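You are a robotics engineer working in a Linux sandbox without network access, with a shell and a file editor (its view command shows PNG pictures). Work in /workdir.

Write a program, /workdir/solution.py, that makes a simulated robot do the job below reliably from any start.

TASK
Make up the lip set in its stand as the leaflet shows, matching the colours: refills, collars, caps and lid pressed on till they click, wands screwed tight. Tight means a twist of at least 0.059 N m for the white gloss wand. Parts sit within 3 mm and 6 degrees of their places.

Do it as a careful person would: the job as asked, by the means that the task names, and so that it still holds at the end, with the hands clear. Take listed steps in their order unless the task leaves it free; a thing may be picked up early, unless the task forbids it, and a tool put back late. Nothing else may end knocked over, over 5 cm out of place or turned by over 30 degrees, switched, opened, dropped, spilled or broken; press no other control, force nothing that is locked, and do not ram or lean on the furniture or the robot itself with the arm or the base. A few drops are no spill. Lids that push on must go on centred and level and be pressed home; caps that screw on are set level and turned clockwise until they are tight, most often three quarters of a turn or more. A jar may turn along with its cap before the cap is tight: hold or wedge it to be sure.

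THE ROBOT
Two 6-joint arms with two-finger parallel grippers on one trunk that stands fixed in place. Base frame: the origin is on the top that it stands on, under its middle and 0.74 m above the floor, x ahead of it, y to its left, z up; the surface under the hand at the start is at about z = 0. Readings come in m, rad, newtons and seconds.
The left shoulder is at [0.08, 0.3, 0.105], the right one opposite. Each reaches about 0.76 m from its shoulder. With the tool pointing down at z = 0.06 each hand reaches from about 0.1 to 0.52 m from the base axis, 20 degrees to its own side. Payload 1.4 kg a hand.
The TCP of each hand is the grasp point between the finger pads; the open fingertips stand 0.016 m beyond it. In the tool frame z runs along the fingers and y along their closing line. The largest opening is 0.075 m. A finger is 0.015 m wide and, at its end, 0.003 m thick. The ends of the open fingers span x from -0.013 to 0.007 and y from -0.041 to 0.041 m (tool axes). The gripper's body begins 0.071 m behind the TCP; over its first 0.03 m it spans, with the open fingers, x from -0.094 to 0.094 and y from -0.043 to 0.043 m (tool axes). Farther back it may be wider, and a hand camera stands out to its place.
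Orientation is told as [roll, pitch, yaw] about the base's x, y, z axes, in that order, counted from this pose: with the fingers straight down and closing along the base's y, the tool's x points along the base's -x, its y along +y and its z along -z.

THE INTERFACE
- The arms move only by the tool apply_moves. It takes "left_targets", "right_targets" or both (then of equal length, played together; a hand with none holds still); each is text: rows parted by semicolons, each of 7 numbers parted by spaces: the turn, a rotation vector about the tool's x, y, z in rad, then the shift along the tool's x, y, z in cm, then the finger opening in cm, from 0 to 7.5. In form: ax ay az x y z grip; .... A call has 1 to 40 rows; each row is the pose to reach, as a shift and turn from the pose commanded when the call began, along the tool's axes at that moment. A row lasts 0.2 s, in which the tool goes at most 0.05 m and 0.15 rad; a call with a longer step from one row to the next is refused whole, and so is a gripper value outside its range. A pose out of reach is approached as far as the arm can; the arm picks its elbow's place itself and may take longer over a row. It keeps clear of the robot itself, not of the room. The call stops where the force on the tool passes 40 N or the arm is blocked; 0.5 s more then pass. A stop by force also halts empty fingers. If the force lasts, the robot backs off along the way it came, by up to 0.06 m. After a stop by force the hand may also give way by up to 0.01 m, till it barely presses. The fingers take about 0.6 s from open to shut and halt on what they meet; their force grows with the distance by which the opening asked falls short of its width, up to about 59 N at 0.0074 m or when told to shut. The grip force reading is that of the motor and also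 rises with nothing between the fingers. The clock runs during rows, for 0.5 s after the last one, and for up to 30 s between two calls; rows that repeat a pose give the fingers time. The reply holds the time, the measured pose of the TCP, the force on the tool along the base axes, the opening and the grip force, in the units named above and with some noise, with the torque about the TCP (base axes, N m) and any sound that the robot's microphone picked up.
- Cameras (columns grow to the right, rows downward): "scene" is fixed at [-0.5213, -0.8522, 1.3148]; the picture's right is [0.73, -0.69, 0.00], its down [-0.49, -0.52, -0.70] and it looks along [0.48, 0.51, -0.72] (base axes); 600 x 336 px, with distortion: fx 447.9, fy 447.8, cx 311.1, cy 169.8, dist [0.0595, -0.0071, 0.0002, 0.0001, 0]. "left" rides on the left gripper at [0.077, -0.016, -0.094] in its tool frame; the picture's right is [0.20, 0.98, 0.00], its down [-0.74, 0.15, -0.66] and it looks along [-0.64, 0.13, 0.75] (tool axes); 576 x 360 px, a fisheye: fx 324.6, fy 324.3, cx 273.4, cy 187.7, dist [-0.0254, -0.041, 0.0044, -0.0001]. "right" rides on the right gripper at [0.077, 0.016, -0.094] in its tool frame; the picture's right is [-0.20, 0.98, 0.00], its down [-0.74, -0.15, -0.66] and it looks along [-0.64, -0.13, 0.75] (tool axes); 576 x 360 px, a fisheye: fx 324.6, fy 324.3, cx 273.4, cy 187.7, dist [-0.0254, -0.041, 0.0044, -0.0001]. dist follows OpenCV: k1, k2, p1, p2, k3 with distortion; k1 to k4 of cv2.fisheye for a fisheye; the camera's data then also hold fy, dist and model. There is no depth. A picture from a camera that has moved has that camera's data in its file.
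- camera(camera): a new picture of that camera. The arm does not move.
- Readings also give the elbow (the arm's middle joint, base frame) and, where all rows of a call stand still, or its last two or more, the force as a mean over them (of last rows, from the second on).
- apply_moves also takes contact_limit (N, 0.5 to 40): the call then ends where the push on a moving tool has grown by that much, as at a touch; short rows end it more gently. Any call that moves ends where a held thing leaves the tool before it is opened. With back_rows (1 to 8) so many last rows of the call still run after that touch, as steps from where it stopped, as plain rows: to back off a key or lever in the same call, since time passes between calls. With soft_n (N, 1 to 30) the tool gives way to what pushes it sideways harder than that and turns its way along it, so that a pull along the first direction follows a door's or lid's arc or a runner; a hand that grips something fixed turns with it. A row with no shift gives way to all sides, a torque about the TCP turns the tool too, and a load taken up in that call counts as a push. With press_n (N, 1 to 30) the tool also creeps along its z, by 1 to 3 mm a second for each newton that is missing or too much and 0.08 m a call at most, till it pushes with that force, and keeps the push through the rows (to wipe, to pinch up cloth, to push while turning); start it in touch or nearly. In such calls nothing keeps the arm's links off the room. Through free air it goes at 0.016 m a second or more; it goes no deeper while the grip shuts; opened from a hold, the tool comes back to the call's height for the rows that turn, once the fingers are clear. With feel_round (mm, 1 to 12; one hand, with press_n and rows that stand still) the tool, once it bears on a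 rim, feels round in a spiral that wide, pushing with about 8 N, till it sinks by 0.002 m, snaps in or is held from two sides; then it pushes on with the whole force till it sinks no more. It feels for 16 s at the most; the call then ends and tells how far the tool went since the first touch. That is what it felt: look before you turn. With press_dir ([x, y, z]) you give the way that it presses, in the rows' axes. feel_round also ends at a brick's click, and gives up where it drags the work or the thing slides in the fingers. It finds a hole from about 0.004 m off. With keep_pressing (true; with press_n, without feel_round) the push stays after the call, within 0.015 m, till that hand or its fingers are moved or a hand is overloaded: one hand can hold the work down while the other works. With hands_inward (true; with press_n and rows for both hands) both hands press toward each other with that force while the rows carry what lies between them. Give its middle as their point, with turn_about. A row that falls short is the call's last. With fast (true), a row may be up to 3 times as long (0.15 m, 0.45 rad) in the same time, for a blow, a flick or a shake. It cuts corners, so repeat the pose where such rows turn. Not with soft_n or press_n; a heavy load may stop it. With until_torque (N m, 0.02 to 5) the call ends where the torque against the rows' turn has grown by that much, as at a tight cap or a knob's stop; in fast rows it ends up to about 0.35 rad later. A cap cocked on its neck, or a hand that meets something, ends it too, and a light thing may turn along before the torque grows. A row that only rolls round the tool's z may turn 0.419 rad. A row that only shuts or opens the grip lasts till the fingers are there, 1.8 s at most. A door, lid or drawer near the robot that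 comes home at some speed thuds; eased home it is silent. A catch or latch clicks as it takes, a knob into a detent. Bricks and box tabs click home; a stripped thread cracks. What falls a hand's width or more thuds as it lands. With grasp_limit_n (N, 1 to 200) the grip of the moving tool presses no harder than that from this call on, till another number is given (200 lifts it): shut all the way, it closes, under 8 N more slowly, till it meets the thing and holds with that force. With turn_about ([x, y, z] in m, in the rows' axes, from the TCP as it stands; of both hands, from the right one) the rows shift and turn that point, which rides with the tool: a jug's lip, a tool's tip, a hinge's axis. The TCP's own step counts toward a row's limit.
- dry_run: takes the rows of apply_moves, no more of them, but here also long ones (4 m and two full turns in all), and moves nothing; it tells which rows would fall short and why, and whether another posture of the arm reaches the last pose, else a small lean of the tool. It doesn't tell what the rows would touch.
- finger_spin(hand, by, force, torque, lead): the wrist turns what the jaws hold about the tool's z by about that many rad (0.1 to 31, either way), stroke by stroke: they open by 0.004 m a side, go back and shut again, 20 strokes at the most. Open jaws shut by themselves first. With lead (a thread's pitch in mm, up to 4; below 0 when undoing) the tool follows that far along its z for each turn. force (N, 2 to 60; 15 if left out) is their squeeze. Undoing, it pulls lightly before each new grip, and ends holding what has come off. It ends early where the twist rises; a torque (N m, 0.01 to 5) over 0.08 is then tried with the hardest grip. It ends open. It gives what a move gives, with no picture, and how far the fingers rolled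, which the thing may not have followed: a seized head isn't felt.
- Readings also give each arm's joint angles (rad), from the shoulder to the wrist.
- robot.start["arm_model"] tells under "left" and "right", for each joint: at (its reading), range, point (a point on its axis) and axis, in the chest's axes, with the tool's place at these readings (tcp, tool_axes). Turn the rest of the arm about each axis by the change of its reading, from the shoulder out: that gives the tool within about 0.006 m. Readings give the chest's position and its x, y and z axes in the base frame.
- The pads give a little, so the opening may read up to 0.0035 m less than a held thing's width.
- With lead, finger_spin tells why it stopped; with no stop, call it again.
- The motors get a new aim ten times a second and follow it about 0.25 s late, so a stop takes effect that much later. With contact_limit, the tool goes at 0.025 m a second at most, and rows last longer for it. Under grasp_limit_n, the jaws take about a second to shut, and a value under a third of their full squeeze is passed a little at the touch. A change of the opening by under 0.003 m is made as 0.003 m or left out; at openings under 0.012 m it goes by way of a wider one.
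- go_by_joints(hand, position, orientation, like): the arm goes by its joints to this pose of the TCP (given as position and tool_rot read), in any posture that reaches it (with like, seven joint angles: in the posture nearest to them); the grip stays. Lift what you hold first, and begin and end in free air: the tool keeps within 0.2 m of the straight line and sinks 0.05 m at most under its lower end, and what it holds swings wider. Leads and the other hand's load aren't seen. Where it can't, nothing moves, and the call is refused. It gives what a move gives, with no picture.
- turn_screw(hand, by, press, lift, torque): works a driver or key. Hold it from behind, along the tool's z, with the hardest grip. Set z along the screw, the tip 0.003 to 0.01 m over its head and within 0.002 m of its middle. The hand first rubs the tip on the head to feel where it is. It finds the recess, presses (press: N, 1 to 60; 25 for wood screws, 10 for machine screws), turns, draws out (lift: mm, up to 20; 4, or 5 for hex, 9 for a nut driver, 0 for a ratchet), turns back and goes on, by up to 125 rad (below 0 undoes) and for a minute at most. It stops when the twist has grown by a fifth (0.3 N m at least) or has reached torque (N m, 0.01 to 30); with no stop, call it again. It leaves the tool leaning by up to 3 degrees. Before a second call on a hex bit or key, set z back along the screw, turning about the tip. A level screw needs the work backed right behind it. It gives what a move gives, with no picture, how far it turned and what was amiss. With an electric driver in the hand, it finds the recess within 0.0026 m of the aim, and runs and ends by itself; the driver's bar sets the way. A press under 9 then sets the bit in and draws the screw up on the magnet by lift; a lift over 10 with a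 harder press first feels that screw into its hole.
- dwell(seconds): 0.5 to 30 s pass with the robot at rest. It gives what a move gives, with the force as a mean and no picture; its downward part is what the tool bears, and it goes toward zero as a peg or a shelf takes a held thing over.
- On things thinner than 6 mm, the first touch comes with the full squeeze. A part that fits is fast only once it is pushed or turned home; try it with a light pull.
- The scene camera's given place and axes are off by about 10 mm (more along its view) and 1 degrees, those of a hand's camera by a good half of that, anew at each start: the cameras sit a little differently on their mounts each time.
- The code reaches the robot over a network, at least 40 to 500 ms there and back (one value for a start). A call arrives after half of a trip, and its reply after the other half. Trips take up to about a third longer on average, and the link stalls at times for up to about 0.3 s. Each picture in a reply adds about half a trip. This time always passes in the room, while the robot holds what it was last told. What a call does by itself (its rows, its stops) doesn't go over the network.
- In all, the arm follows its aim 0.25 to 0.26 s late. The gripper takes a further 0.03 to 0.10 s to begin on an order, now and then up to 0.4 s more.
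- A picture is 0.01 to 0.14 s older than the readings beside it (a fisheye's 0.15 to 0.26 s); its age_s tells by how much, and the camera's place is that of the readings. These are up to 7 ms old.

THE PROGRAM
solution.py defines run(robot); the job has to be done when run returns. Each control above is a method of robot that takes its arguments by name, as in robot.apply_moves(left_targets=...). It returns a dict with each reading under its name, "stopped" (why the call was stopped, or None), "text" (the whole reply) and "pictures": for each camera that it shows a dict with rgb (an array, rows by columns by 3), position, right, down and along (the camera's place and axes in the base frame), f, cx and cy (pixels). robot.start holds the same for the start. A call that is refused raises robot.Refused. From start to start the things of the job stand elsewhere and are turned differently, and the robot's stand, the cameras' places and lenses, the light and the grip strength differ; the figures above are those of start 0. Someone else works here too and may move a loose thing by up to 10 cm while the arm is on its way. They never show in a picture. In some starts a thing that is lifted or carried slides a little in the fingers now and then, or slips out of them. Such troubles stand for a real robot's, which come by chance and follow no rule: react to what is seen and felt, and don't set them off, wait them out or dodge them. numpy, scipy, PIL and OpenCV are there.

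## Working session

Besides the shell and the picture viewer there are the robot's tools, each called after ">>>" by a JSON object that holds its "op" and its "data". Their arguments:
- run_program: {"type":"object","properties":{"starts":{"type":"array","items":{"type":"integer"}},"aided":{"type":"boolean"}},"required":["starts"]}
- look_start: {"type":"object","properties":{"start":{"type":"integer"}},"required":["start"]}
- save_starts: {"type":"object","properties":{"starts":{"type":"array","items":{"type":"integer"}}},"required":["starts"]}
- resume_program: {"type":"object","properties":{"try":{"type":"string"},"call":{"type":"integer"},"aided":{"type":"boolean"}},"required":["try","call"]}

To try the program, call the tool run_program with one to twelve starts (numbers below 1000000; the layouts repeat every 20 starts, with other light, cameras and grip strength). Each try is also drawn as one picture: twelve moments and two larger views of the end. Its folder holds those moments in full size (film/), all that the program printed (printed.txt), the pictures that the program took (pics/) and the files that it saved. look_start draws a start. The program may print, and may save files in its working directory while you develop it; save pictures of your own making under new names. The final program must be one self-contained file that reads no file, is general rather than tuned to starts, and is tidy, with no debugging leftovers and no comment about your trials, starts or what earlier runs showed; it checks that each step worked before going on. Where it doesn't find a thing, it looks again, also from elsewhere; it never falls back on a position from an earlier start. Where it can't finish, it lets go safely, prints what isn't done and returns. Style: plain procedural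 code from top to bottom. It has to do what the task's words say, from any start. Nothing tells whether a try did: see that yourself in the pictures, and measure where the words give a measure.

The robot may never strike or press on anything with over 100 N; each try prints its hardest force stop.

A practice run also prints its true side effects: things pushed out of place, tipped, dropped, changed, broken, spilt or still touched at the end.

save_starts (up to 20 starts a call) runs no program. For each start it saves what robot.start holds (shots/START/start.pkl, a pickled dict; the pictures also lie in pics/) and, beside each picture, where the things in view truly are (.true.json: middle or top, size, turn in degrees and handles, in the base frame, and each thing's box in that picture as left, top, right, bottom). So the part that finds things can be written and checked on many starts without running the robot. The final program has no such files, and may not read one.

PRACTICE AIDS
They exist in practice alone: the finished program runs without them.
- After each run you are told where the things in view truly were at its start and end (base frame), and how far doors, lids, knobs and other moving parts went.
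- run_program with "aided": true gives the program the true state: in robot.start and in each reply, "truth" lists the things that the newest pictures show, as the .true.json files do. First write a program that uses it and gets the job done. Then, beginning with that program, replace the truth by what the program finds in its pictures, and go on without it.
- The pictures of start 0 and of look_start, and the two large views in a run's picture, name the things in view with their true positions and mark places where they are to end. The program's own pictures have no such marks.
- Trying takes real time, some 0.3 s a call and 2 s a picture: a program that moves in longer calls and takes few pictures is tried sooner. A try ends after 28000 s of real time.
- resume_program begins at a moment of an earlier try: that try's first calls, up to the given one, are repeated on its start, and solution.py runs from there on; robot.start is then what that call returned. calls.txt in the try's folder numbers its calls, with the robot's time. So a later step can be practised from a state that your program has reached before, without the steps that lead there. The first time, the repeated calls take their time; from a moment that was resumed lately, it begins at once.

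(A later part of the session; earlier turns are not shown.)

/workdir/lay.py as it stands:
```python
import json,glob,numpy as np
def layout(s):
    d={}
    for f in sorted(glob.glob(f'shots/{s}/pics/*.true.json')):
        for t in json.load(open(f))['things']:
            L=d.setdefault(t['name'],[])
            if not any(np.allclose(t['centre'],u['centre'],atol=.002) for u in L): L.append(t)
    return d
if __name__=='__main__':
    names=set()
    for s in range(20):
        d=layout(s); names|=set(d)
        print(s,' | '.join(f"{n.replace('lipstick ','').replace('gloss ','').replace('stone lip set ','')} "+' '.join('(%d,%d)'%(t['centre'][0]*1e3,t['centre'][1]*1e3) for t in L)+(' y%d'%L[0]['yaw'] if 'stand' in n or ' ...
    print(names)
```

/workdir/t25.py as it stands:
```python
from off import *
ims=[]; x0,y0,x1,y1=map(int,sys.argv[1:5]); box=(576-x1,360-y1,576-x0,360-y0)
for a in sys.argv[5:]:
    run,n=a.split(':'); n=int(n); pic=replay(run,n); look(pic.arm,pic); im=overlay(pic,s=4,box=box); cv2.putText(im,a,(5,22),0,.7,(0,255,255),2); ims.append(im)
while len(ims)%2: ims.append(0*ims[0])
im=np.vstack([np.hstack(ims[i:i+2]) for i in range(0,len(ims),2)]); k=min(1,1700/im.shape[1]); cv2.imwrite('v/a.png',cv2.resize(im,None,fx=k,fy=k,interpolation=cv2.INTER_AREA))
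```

View /workdir/v/a.png

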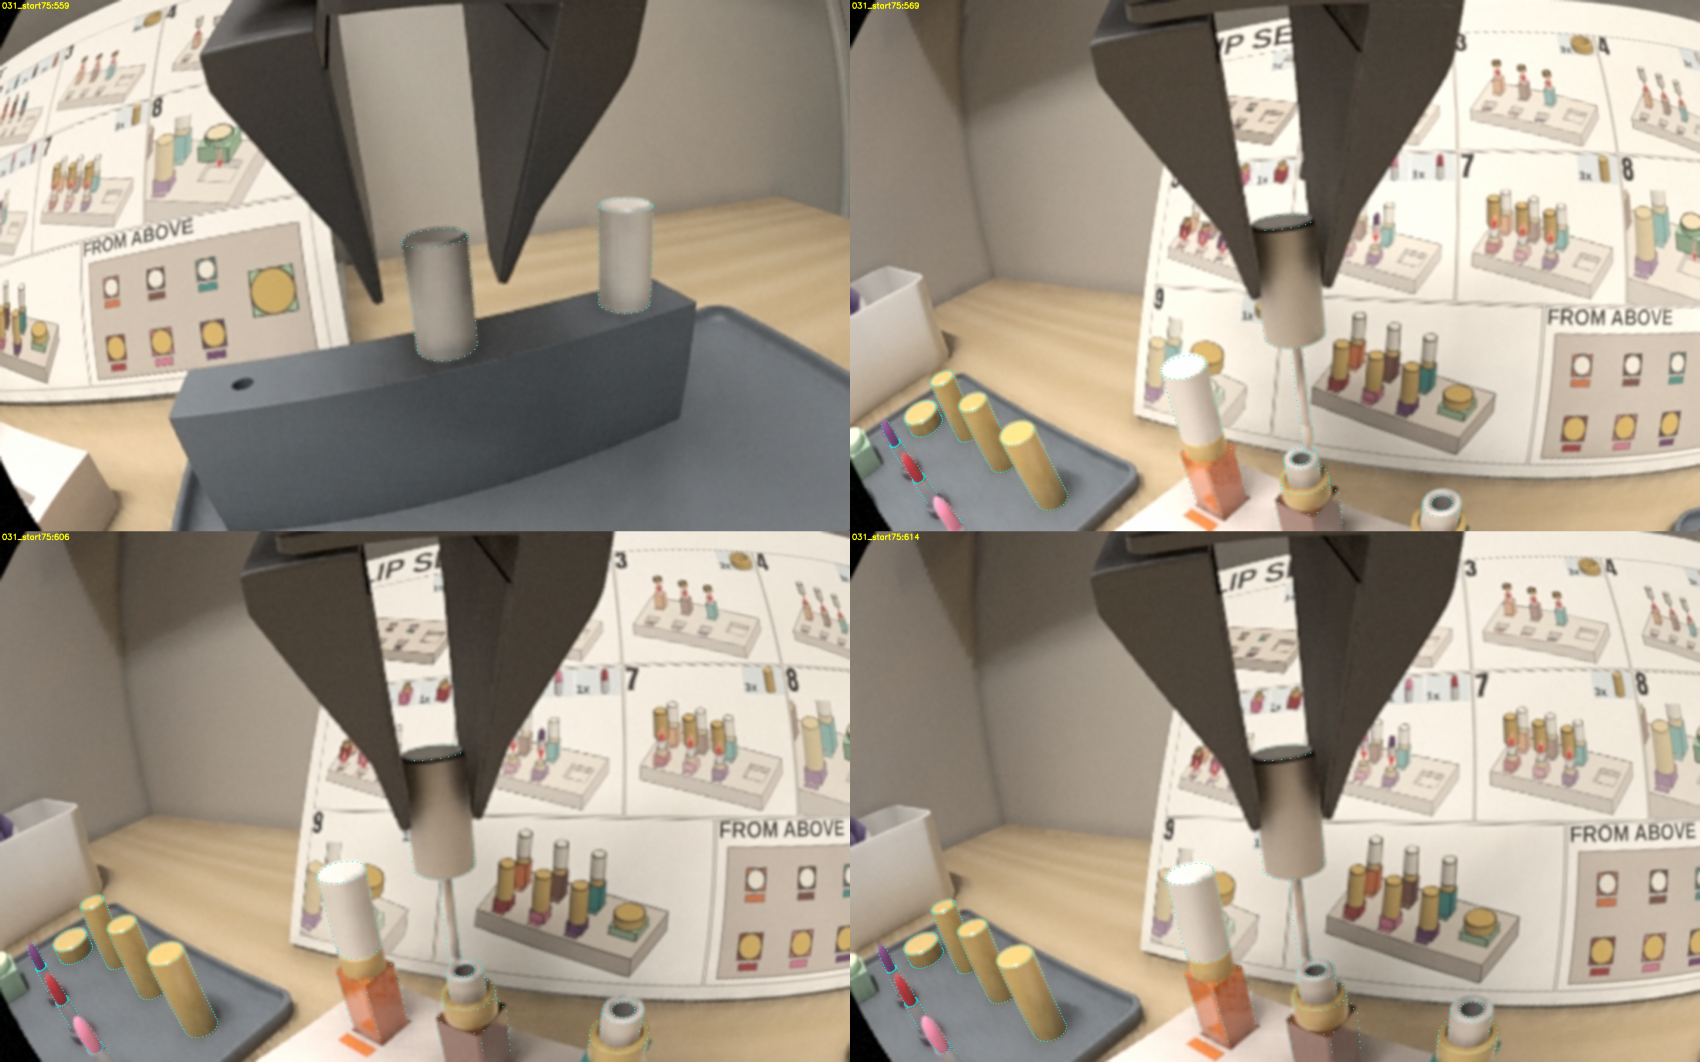

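```bash
cd /workdir && cat off.py; cat src/c_see.py
```

```text
import pickle,time,sys,glob,os
SRC=sorted(glob.glob('src/[a-z]_*.py'))+['src/dev.py']
for f in SRC: exec(compile(open(f).read(),f,'exec'))
from lay import layout
np.set_printoptions(precision=2,suppress=True,linewidth=200)
def truth(s):
    d=layout(s%20); out=[]
    def P(t,dx=0,dy=0):
        y=t['yaw']*DEG; return upright([*t['centre'][:2],t['foot_top_z'][0]],y)@pose((dx,dy,0))
    out.append(('stand','stone',P(d['stone lip set stand'][0])))
    for c in COLOURS['tube']:
        t=d[f'{c} gloss tube'][0]; out+=[('tube',c,P(t)),('collar','gold',P(t,0,.07)),('wand','white',raised(P(t,0,-.072),.006))]
    for c in COLOURS['case']:
        t=d[f'{c} lipstick case'][0]; out+=[('case',c,P(t)),('refill',c,P(d[f'{c} lipstick refill'][0])),('cap','gold',P(t,0,-.14))]
    t=d['green balm pot'][0]; out+=[('pot','green',P(t)),('lid','gold',P(t,0,-.09))]
    return out
def seed(s):
    for k,c,T in truth(s):
        t=new_thing(k,c,T,[0,0,.01,.0005,.0005,.0002]); t.sunk_to={'wand':.043,'refill':.008}.get(k,0)
def overlay(pic,things=None,s=2,box=None):
    box=box or (0,0,576,360); x0,y0,x1,y1=box
    im=cv2.resize((255*(pic.rgb[y0:y1,x0:x1,::-1]/255.)**.75).astype(np.uint8),None,fx=s,fy=s,interpolation=cv2.INTER_CUBIC)
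    for t,e in visible_group(pic,things or world.things):
        uv=drawn(pic,t,e)[0]; col=(255,255,0) if t.kind=='arm' or t.support>=.35 else (0,0,255)
        for u,v in uv: cv2.circle(im,(int((u-x0+.5)*s*8),int((v-y0+.5)*s*8)),7,col,-1,cv2.LINE_AA,3)
    return np.ascontiguousarray(im[::-1,::-1])
def survey_pics(s,run='010'):
    st,C=pickle.load(open(f'runs/{run}_start{s}/calls.pkl','rb')); wake(Bag(start=st))
    def gen():
        for n,k,r in C:
            if n=='camera':
                arm=world.arms[k['camera']=='right']; yield take_picture(arm,r['pictures'][arm.name])
            else:
                q=[a.q.copy() for a in world.arms]; read(r)
                for a,b in zip(world.arms,q): a.side_of_play=np.where(abs(a.q-b)>.01,np.sign(a.q-b),a.side_of_play)
    return gen()
STARTS=[20,21,22,23,24,25,27,28,30,33,35,36]

def ordered_pics(s,order,run='010'):
    st,C=pickle.load(open(f'runs/{run}_start{s}/calls.pkl','rb')); wake(Bag(start=st)); V=[]; last=None
    for n,k,r in C:
        if n=='camera': V.append((world.arms[k['camera']=='right'],r,last))
        else: last=r
    def gen():
        for i in order:
            arm,r,last=V[i]; q=arm.q.copy(); rr=dict(world.reply); rr.update({k:v for k,v in last.items() if k.startswith(arm.name)}); read(rr)
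            arm.side_of_play=np.where(abs(arm.q-q)>.01,np.sign(arm.q-q),arm.side_of_play)
            yield i,take_picture(arm,r['pictures'][arm.name])
    return gen()
def gauge_errors(T):
    pairs=[]
    for t in world.things:
        P=min((P for k,cc,P in T if k==t.kind and (k=='stand' or cc==t.colour)),key=lambda P:norm(P[:2,3]-place_of(t)[:2,3])); pairs.append((t,place_of(t)[:2,3],P[:2,3]))
    A=np.array([p[1] for p in pairs]); B=np.array([p[2] for p in pairs]); w=np.ones(len(A))
    for _ in range(5):
        a,b=np.average(A,0,w),np.average(B,0,w); za=(A-a)@[1,1j]; zb=(B-b)@[1,1j]; r=(w*zb*za.conj()).sum(); d=abs(za*r/abs(r)-zb); w=1/(1+(d/.004)**2)
    return [(p[0],x) for p,x in zip(pairs,d)],norm(a-b)

from raw import picfile
def replay(run,n):
    """State before the look at call n, and its picture."""
    world.__dict__.clear(); world.__dict__.update(pickle.load(open(f'runs/{run}/pre%04d.pkl'%n,'rb'))); world.cov=world.cov.astype(float); world.keep_states=False
    f,c=picfile(run,n); name=c[1]['camera']; shot=dict(c[2]['pictures'][name]); shot['rgb']=cv2.imread(f)[...,::-1].copy(); world.reply=c[2]
    return take_picture(world.arms[name=='right'],shot)


# ---------------------------------------------------------------- shapes as the camera sees them

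def dots(a, b, spacing):
    """Points along a straight edge, with its direction."""
    a, b = np.array(a, float), np.array(b, float)
    count = max(2, round(norm(b - a) / spacing))
    share = .5 + .92 * ((np.arange(count)[:, None] + .5) / count - .5)
    return np.hstack([(a + (b - a) * share) * MM, np.tile((b - a) / norm(b - a), (count, 1))])


def corners(x, y, half_x, half_y, z):
    return [(x + i * half_x, y + j * half_y, z) for i, j in ((-1, -1), (1, -1), (1, 1), (-1, 1))]


def outline(points, spacing):
    return np.vstack([dots(a, b, spacing) for a, b in zip(points, points[1:] + points[:1])])


def ring(radius, z):
    angle = np.linspace(0, 2 * np.pi, int(12 + 1.5 * radius), endpoint=False)
    cos, sin = np.cos(angle), np.sin(angle)
    return np.c_[radius * cos * MM, radius * sin * MM, np.full_like(cos, z * MM), -sin, cos, 0 * cos]


def fixed_edges(kind):
    edges, pieces = [], PIECES[kind]
    for i, (form, a, b, foot, top, _) in enumerate(pieces):
        if form == 'box':
            spacing = 6 if kind == 'stand' else 3.5
            low, high = corners(0, 0, a, b, foot), corners(0, 0, a, b, top)
            edges.append(outline(high, spacing))
            if kind != 'stand':
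                edges += [outline(low, spacing)] + [dots(p, q, 4) for p, q in zip(low, high)]
        else:
            if i == 0 or pieces[i - 1][2] != a:
                edges.append(ring(a, foot))
            if kind != 'refill' or i == 0:
                edges.append(ring(b, top))
    if kind in BORES:
        edges.append(ring(BORES[kind], pieces[-1][4]))
    if kind == 'stand':
        edges += [outline(corners(x, y, 9, 3, 30), 4) for x, y in MARKS]
    return np.vstack(edges)


def solids(kind):
    out = []
    for form, a, b, foot, top, _ in PIECES[kind]:
        if form == 'box':
            out.append(hull(np.array(corners(0, 0, a, b, foot) + corners(0, 0, a, b, top)) * MM))
        else:
            angle = np.arange(20) * np.pi / 10
            out.append(hull([np.array([r * np.cos(t), r * np.sin(t), z]) * MM
                             for t in angle for r, z in ((a, foot), (b, top))]))
    return out


EDGES = {kind: fixed_edges(kind) for kind in PIECES}
SOLIDS = {kind: solids(kind) for kind in PIECES}
RIMS = {colour: outline(corners(x, y, width / 2, width / 2, 30), 3.5) for colour, (x, y, width) in POCKETS.items()}

# A finger's outline (mm): x, distance from its pad's plane, z. First the one on the camera's side.
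FINGERS = np.array([[[3.6, .1, 16.2], [5.4, 2.3, 14.7], [5.3, 7.2, -12.6], [5.2, 24.6, -54.3],
                     [5.4, 24.5, -60.7], [-10.4, -.1, 14], [-54.1, 1, -46.6]],
                    [[4, .3, 15.8], [5.6, 2.4, 14.8], [5.7, 7.1, -12.4], [5.8, 22.5, -49.5],
                     [4.4, 23.9, -60.7], [-8.3, .3, 15.3], [-54.5, .6, -46.2]]])
FINGER_SOLIDS = [
    [[4, 0, 16.2], [5.5, 2.4, 15], [-9.4, 0, 15], [-9.4, 1.5, 14], [5.5, 0, -12.6], [5.5, 7.2, -12.6],
     [-29.5, 0, -12.6]],
    [[5.5, 0, -12.6], [5.5, 7.2, -12.6], [-29.5, 0, -12.6], [5.5, 24.6, -54], [5.5, 0, -75], [5.5, 24.6, -75],
     [-54.5, 0, -46.5], [-75, 0, -75], [-75, 20, -75]],
    [[-58, 0, -43], [-96, 0, -54], [-96, 24, -54], [-96, 0, -75], [-96, 24, -75], [-58, 0, -75]]]


def on_finger(points, sign, gap):
    return np.array(points, float) * [1, sign, 1] + [0, sign * gap / MM / 2, 0]


def finger_edges(arm):
    edges = []
    for finger, sign in zip(FINGERS, (-arm.side, arm.side)):
        p = on_finger(finger, sign, arm.gap)
        for a, b, spacing in ((1, 2, 3), (2, 3, 3), (3, 4, 3), (5, 6, 5), (0, 5, 4)):
            edges.append(dots(p[a], p[b], spacing))
    return np.vstack(edges)


def block(xs, ys, zs):
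    return hull(np.array(list(product(xs, ys, zs))) * MM)


def gripper_solids(gap):
    fingers = [hull(on_finger(piece, sign, gap) * MM) for piece in FINGER_SOLIDS for sign in (-1, 1)]
    return fingers + [block((-96, 7), (-45, 45), (-64, -200))]


def edges_of(kind, eye):
    """Edge points and directions in a thing's own frame, with the outlines of round pieces as seen from eye."""
    edges, toward, away = [EDGES[kind]], np.arctan2(eye[1], eye[0]), np.hypot(eye[0], eye[1]) / MM
    for form, a, b, foot, top, _ in PIECES[kind]:
        if form == 'round':
            aside = np.arccos(np.clip((a + (b - a) / (top - foot) * (eye[2] / MM - foot)) / max(away, 1e-6), -1, 1))
            for t in (toward + aside, toward - aside):
                cos, sin = np.cos(t), np.sin(t)
                edges.append(dots((a * cos, a * sin, foot), (b * cos, b * sin, top), 2.5))
    if kind == 'stand':
        filled = [t.colour for t in world.things if t.parent is not None and t.parent.kind == 'stand']
        edges += [rim for colour, rim in RIMS.items() if colour not in filled]
    return np.vstack(edges)


# ---------------------------------------------------------------- pictures

def take_picture(arm, shot=None):
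    shot = shot or world.robot.camera(camera=arm.name)['pictures'][arm.name]
    rgb = cv2.GaussianBlur(shot['rgb'].astype(np.float32), (0, 0), .6)
    smooth = cv2.GaussianBlur(np.sqrt(rgb + 10), (0, 0), .8)
    du, dv = (cv2.Sobel(smooth, cv2.CV_32F, *order, ksize=3) for order in ((1, 0), (0, 1)))
    uu, uv, vv = (cv2.transform(a * b, np.ones((1, 3))) for a, b in ((du, du), (du, dv), (dv, dv)))
    scale = max(.5, 3 * float(np.sqrt(np.median((uu + vv)[::4, ::4]))))
    across = [np.sqrt(np.maximum(uu * np.float32(np.cos(t) ** 2) + uv * np.float32(np.sin(2 * t))
                                 + vv * np.float32(np.sin(t) ** 2), 0)) for t in np.arange(8) * np.pi / 8]
    sharp = [np.maximum(across[k] - across[k - 4], 0) for k in range(8)]
    sharp = [m / (m + 2 * scale) for m in sharp]
    wide = [cv2.GaussianBlur(m, (0, 0), 2) for m in sharp]
    grain = float(np.median(norm(rgb[::3, 2::3] - rgb[::3, :-2:3], axis=2)))
    return Bag(arm=arm, rgb=rgb, sharp=np.array(sharp), wide=np.array(wide), grain=max(grain, 1.5),
               focal=np.array([shot['f'], shot['fy']]), centre=np.array([shot['cx'], shot['cy']]),
               dist=np.array(shot['dist']), size=np.array(rgb.shape[1::-1]))


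def project(pic, points):
    off = np.maximum(np.hypot(points[..., 0], points[..., 1]), 1e-12)
    angle = np.minimum(np.arctan2(off, points[..., 2]), 1.3)
    bent = angle * (1 + angle ** 2 * np.polyval(pic.dist[::-1], angle ** 2))
    return points[..., :2] * (bent / off)[..., None] * pic.focal + pic.centre


def in_picture(pic, pixels, border=5):
    return (((pixels > border) & (pixels < pic.size - 1 - border)).all(-1)
            & (norm(pixels - pic.centre, axis=-1) < .94 * pic.focal[0]))


def sample(image, pixels):
    flat = pixels.astype(np.float32).reshape(len(pixels), -1, 2)
    out = cv2.remap(image, flat, None, cv2.INTER_LINEAR, borderMode=cv2.BORDER_REPLICATE)
    return out.reshape(pixels.shape[:-1] + image.shape[2:])


def screens(arm):
    """All that may hide something from the arm's camera: owner, frame (from the camera's), solids, bounding ball."""
    return [(None, mount_of(arm), gripper_solids(arm.gap), None)] + screens_of(world.things, camera_of(arm))


def screens_of(things, camera):
    out = []
    for thing in things:
        frame, top = inv(place_of(thing)) @ camera, top_of(thing.kind)
        radius = np.hypot(top / 2, 1.42 * max(piece[1] for piece in PIECES[thing.kind]) * MM) + 2 * MM
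        out.append((thing, frame, SOLIDS[thing.kind], (mapped(inv(frame), (0, 0, top / 2)), radius)))
    return out


def in_sight(points, owner, blockers):
    """Which of a thing's points (camera frame) nothing hides."""
    clear = np.ones(len(points), bool)
    rays = points / norm(points, axis=1, keepdims=True)
    for thing, frame, pieces, ball in blockers:
        near = clear if ball is None else clear & (ball[0] @ ball[0] - (rays @ ball[0]) ** 2 < ball[1] ** 2)
        if near.any():
            margin = -.25 * MM if thing is owner else .8 * MM
            own = mapped(frame, points[near])
            clear[near] = ~np.any([hides(planes, frame[:3, 3], own, margin) for planes in pieces], axis=0)
    return clear


def seen_edges(pic, thing, blockers):
    """The edges of a thing that should show in the picture, in its own frame."""
    if thing.kind == 'arm':
        return finger_edges(thing)
    frame = inv(camera_of(pic.arm)) @ place_of(thing)
    edges = edges_of(thing.kind, inv(frame)[:3, 3])
    edges = edges[edges[:, 2] >= thing.sunk_to - 1e-6]
    edges = edges[in_picture(pic, project(pic, mapped(frame, edges[:, :3])))]
    return edges[in_sight(mapped(frame, edges[:, :3]), thing, blockers)]


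def drawn(pic, thing, edges):
    """Pixels and normals of edge points, and how the pixels move with the thing's twist before the camera."""
    frame = inv(camera_of(pic.arm)) @ place_of(thing)
    points = mapped(frame, edges[:, :3])
    pixels = project(pic, points)
    shift = np.stack([project(pic, points + step) - pixels for step in np.eye(3) * 1e-6], 2) / 1e-6
    along = np.einsum('nij,nj->ni', shift, edges[:, 3:] @ frame[:3, :3].T)
    normals = along[:, ::-1] * [1, -1] / np.maximum(norm(along, axis=1, keepdims=True), 1e-9)
    return pixels, normals, np.concatenate([np.cross(points[:, None], shift), shift], 2)


def find_edges(pic, pixels, normals, reach_px):
    """How far along its normal each point's edge lies, and a weight for its contrast."""
    steps = np.arange(-reach_px - 1.5, reach_px + 1.6, .5)
    centres = pixels[:, None] + normals[:, None] * steps[:, None]
    aside = normals[:, None, ::-1] * [1, -1]
    profile = sum(sample(pic.rgb, centres + k * aside) for k in (-1.5, 0, 1.5)) / 3
    slope = norm(profile[:, 3:] - profile[:, :-3], axis=2)
    steps = (steps[3:] + steps[:-3]) / 2
    peak = (slope[:, 1:-1] >= slope[:, :-2]) & (slope[:, 1:-1] > slope[:, 2:])
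    merit = peak * np.sqrt(slope[:, 1:-1]) * np.exp(-(steps[1:-1] / reach_px) ** 2)
    best, rows = merit.argmax(1) + 1, np.arange(len(pixels))
    before, top, after = (slope[rows, best + k] for k in (-1, 0, 1))
    offset = steps[best] + .25 * (before - after) / np.minimum(before - 2 * top + after, -1e-6)
    weight = np.clip((top - 1.2 * pic.grain) / (3 * pic.grain), 0, 1) * (merit.max(1) > 0) * in_picture(pic, pixels, 2)
    return np.where(weight > 0, offset, 0), weight


# ---------------------------------------------------------------- fitting the state to a picture

def edge_score(maps, pixels, normals):
    """Mean edge strength under sets of edge points (the last axis but one)."""
    facing = np.round(np.arctan2(normals[..., 1], normals[..., 0]) * 8 / np.pi).astype(int) % 8
    u = np.clip(pixels[..., 0] + .5, 0, maps.shape[2] - 1).astype(np.int32)
    v = np.clip(pixels[..., 1] + .5, 0, maps.shape[1] - 1).astype(np.int32)
    return maps[facing, v, u].mean(-1)


def search(pic, group, root, rounds):
    """Tries out the ways in which the picture of a group is most in doubt, and moves the state to the best.

    root is a square root of the state's covariance; what is left of it is returned.
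    """
    for _ in range(rounds):
        moves = motion_in_view(pic.arm, [thing for thing, _ in group])
        parts = [drawn(pic, thing, edges) for thing, edges in group]
        thin = slice(None, None, sum(len(edges) for _, edges in group) // 160 + 1)
        pixels, normals = (np.vstack([part[k] for part in parts])[thin] for k in (0, 1))
        flow = np.concatenate([part[2] @ (move @ root) for part, move in zip(parts, moves)])[thin]
        _, sizes, ways = np.linalg.svd(np.einsum('ni,nis->ns', normals, flow), full_matrices=False)
        sizes, ways = np.maximum(sizes[:3] / np.sqrt(len(pixels)), 1e-9), ways[:3]
        if sizes[0] < .6:
            break
        step = max(.9, np.prod(6.4 * np.maximum(sizes, .3)) ** (1 / 3) / 24)
        ticks = [np.arange(-int(3.2 * size / step), int(3.2 * size / step) + 1) * step / size for size in sizes]
        tries = np.stack(np.meshgrid(*ticks), -1).reshape(-1, 3).astype(np.float32)
        shifts = (tries @ (flow @ ways.T).reshape(-1, 3).T.astype(np.float32)).reshape(len(tries), -1, 2)
        score = edge_score(pic.wide if sizes[0] > 2 else pic.sharp, pixels.astype(np.float32) + shifts, normals)
        best = tries[(score * (1 - .012 * (tries ** 2).sum(1))).argmax()]
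        world.x = world.x + root @ (best @ ways)
        root = root - (root @ ways.T) * (1 - np.minimum(1, max(step, .25 * sizes[0]) * .55 / sizes)) @ ways
    return root


def square_root(cov):
    values, vectors = np.linalg.eigh(cov)
    kept = values > 1e-14
    return vectors[:, kept] * np.sqrt(values[kept])


def refine(pic, group, prior, root, reach_px):
    """One pass of the filter's update from the edges near the drawn ones. Returns the covariance after it."""
    moves = motion_in_view(pic.arm, [thing for thing, _ in group])
    found = []
    for (thing, edges), move in zip(group, moves):
        pixels, normals, flow = drawn(pic, thing, edges)
        outward = pixels - pixels.mean(0)
        bias = np.c_[.15 * normals, .35 * (normals * outward).sum(1) / norm(outward, axis=1).mean()]
        slopes = np.einsum('ni,nis->ns', normals, flow)
        found.append((thing, slopes, move, bias, *find_edges(pic, pixels, normals, reach_px)))
    start = world.x
    for _ in range(3):
        grip, pull = np.eye(root.shape[1]), 0
        for thing, slopes, move, bias, offset, weight in found:
            left = offset - slopes @ (move @ (world.x - start))
            thing.support = np.mean((abs(left) < .9) * np.minimum(1, 2 * weight))
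            trust = weight / (1 + (left / (.3 * reach_px)) ** 2) ** 2 / .4 ** 2
            # All edges of one thing share a small bias in place and size, which their number does not average out.
            both = np.c_[slopes, bias, offset + slopes @ (move @ (start - prior))]
            sums = both.T @ (both * trust[:, None])
            sums -= sums[:, 6:9] @ np.linalg.solve(sums[6:9, 6:9] + np.eye(3), sums[6:9])
            lever = move @ root
            grip = grip + lever.T @ sums[:6, :6] @ lever
            pull = pull + lever.T @ sums[:6, 9]
        world.x = prior + root @ np.linalg.solve(grip, pull)
    return root @ np.linalg.solve(grip, root.T)


def visible_group(pic, things):
    blockers = screens(pic.arm)
    group = [(thing, seen_edges(pic, thing, blockers)) for thing in things]
    return [(thing, edges) for thing, edges in group if len(edges) >= (60 if thing.kind == 'stand' else 14)]


def fit(pic, things):
    """Corrects the state by a picture, noting the things that showed and those that should have but did not.

    Returns the share of the standing things' edges that were found.
    """
    prior, root, pic.missing = world.x.copy(), square_root(world.cov), []
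    group = visible_group(pic, things)
    standing = [each for each in group if not rides_on(each[0], pic.arm)]
    rest = search(pic, standing, root, 3) if standing else root
    for each in sorted(group, key=lambda each: -len(each[1])):
        rest = search(pic, [each], rest, 2)
    cov, group = world.cov, visible_group(pic, things)
    for reach_px in (3, 2, 2, 1.5):
        if not group:
            world.x, cov = prior, world.cov
            break
        cov = refine(pic, group, prior, root, reach_px)
        if reach_px == 2:
            pic.missing += [t for t, _ in group if t.kind != 'arm' and t.support < (.4 if t.kind == 'stand' else .25)]
            group = [each for each in group if not among(each[0], pic.missing)]
    world.cov, pic.shown = cov, [thing for thing, _ in group]
    if not standing:
        return 1.
    return np.average([t.support for t, _ in standing], weights=[len(edges) for _, edges in standing])


def among(thing, things):
    return any(thing is other for other in things)


def look(arm):
    """Takes a picture and fits the state to it, with more doubt about the arm and its load if it fits badly."""
    pic, trials = take_picture(arm), []
    for thing in world.things:
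        if thing.parent is None:
            loosen(thing, [0, 0, .002, .00015, .00015, 0])
    things = [t for t in world.things if not any(rides_on(t, other) for other in world.arms if other is not arm)]
    x, cov = world.x, world.cov
    for doubt in (0, .012, .03):
        world.x, world.cov = x.copy(), cov.copy()
        unsettle(arm, doubt)
        if arm.held:
            loosen(arm.held, doubt * np.array([.3, 5, .3, .1, 0, .13]), pose(PAD))
        share = min(fit(pic, things), arm.held.support + .1 if arm.held else 1)
        trials.append((share - 8 * doubt, world.x, world.cov, pic.shown, pic.missing, [t.support for t in things]))
        if trials[-1][0] > .5:
            break
    _, world.x, world.cov, pic.shown, pic.missing, supports = max(trials, key=lambda trial: trial[0])
    pic.trials, pic.share = len(trials), max(trial[0] for trial in trials)  # dev
    for thing, support in zip(things, supports):
        thing.support = support
    return pic


def wake(robot):
    """Sets up the state and finds how the cameras sit on the hands from the fingers' outlines."""
    vars(world).update(robot=robot, x=np.zeros(0), cov=np.zeros((0, 0)), things=[], lost=[], back=np.inf, heard=0,
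                       dice=np.random.default_rng(0))
    world.arms = [new_arm('left', 1), new_arm('right', -1)]
    read(robot.start)
    for arm in world.arms:
        cut_adrift(arm)
        fit(take_picture(arm, robot.start['pictures'][arm.name]), [arm])
```

```bash
cd /workdir && python t25.py 220 130 380 360 031_start75:567 031_start75:569 031_start75:576 031_start75:586
```

```text
(no output)
```

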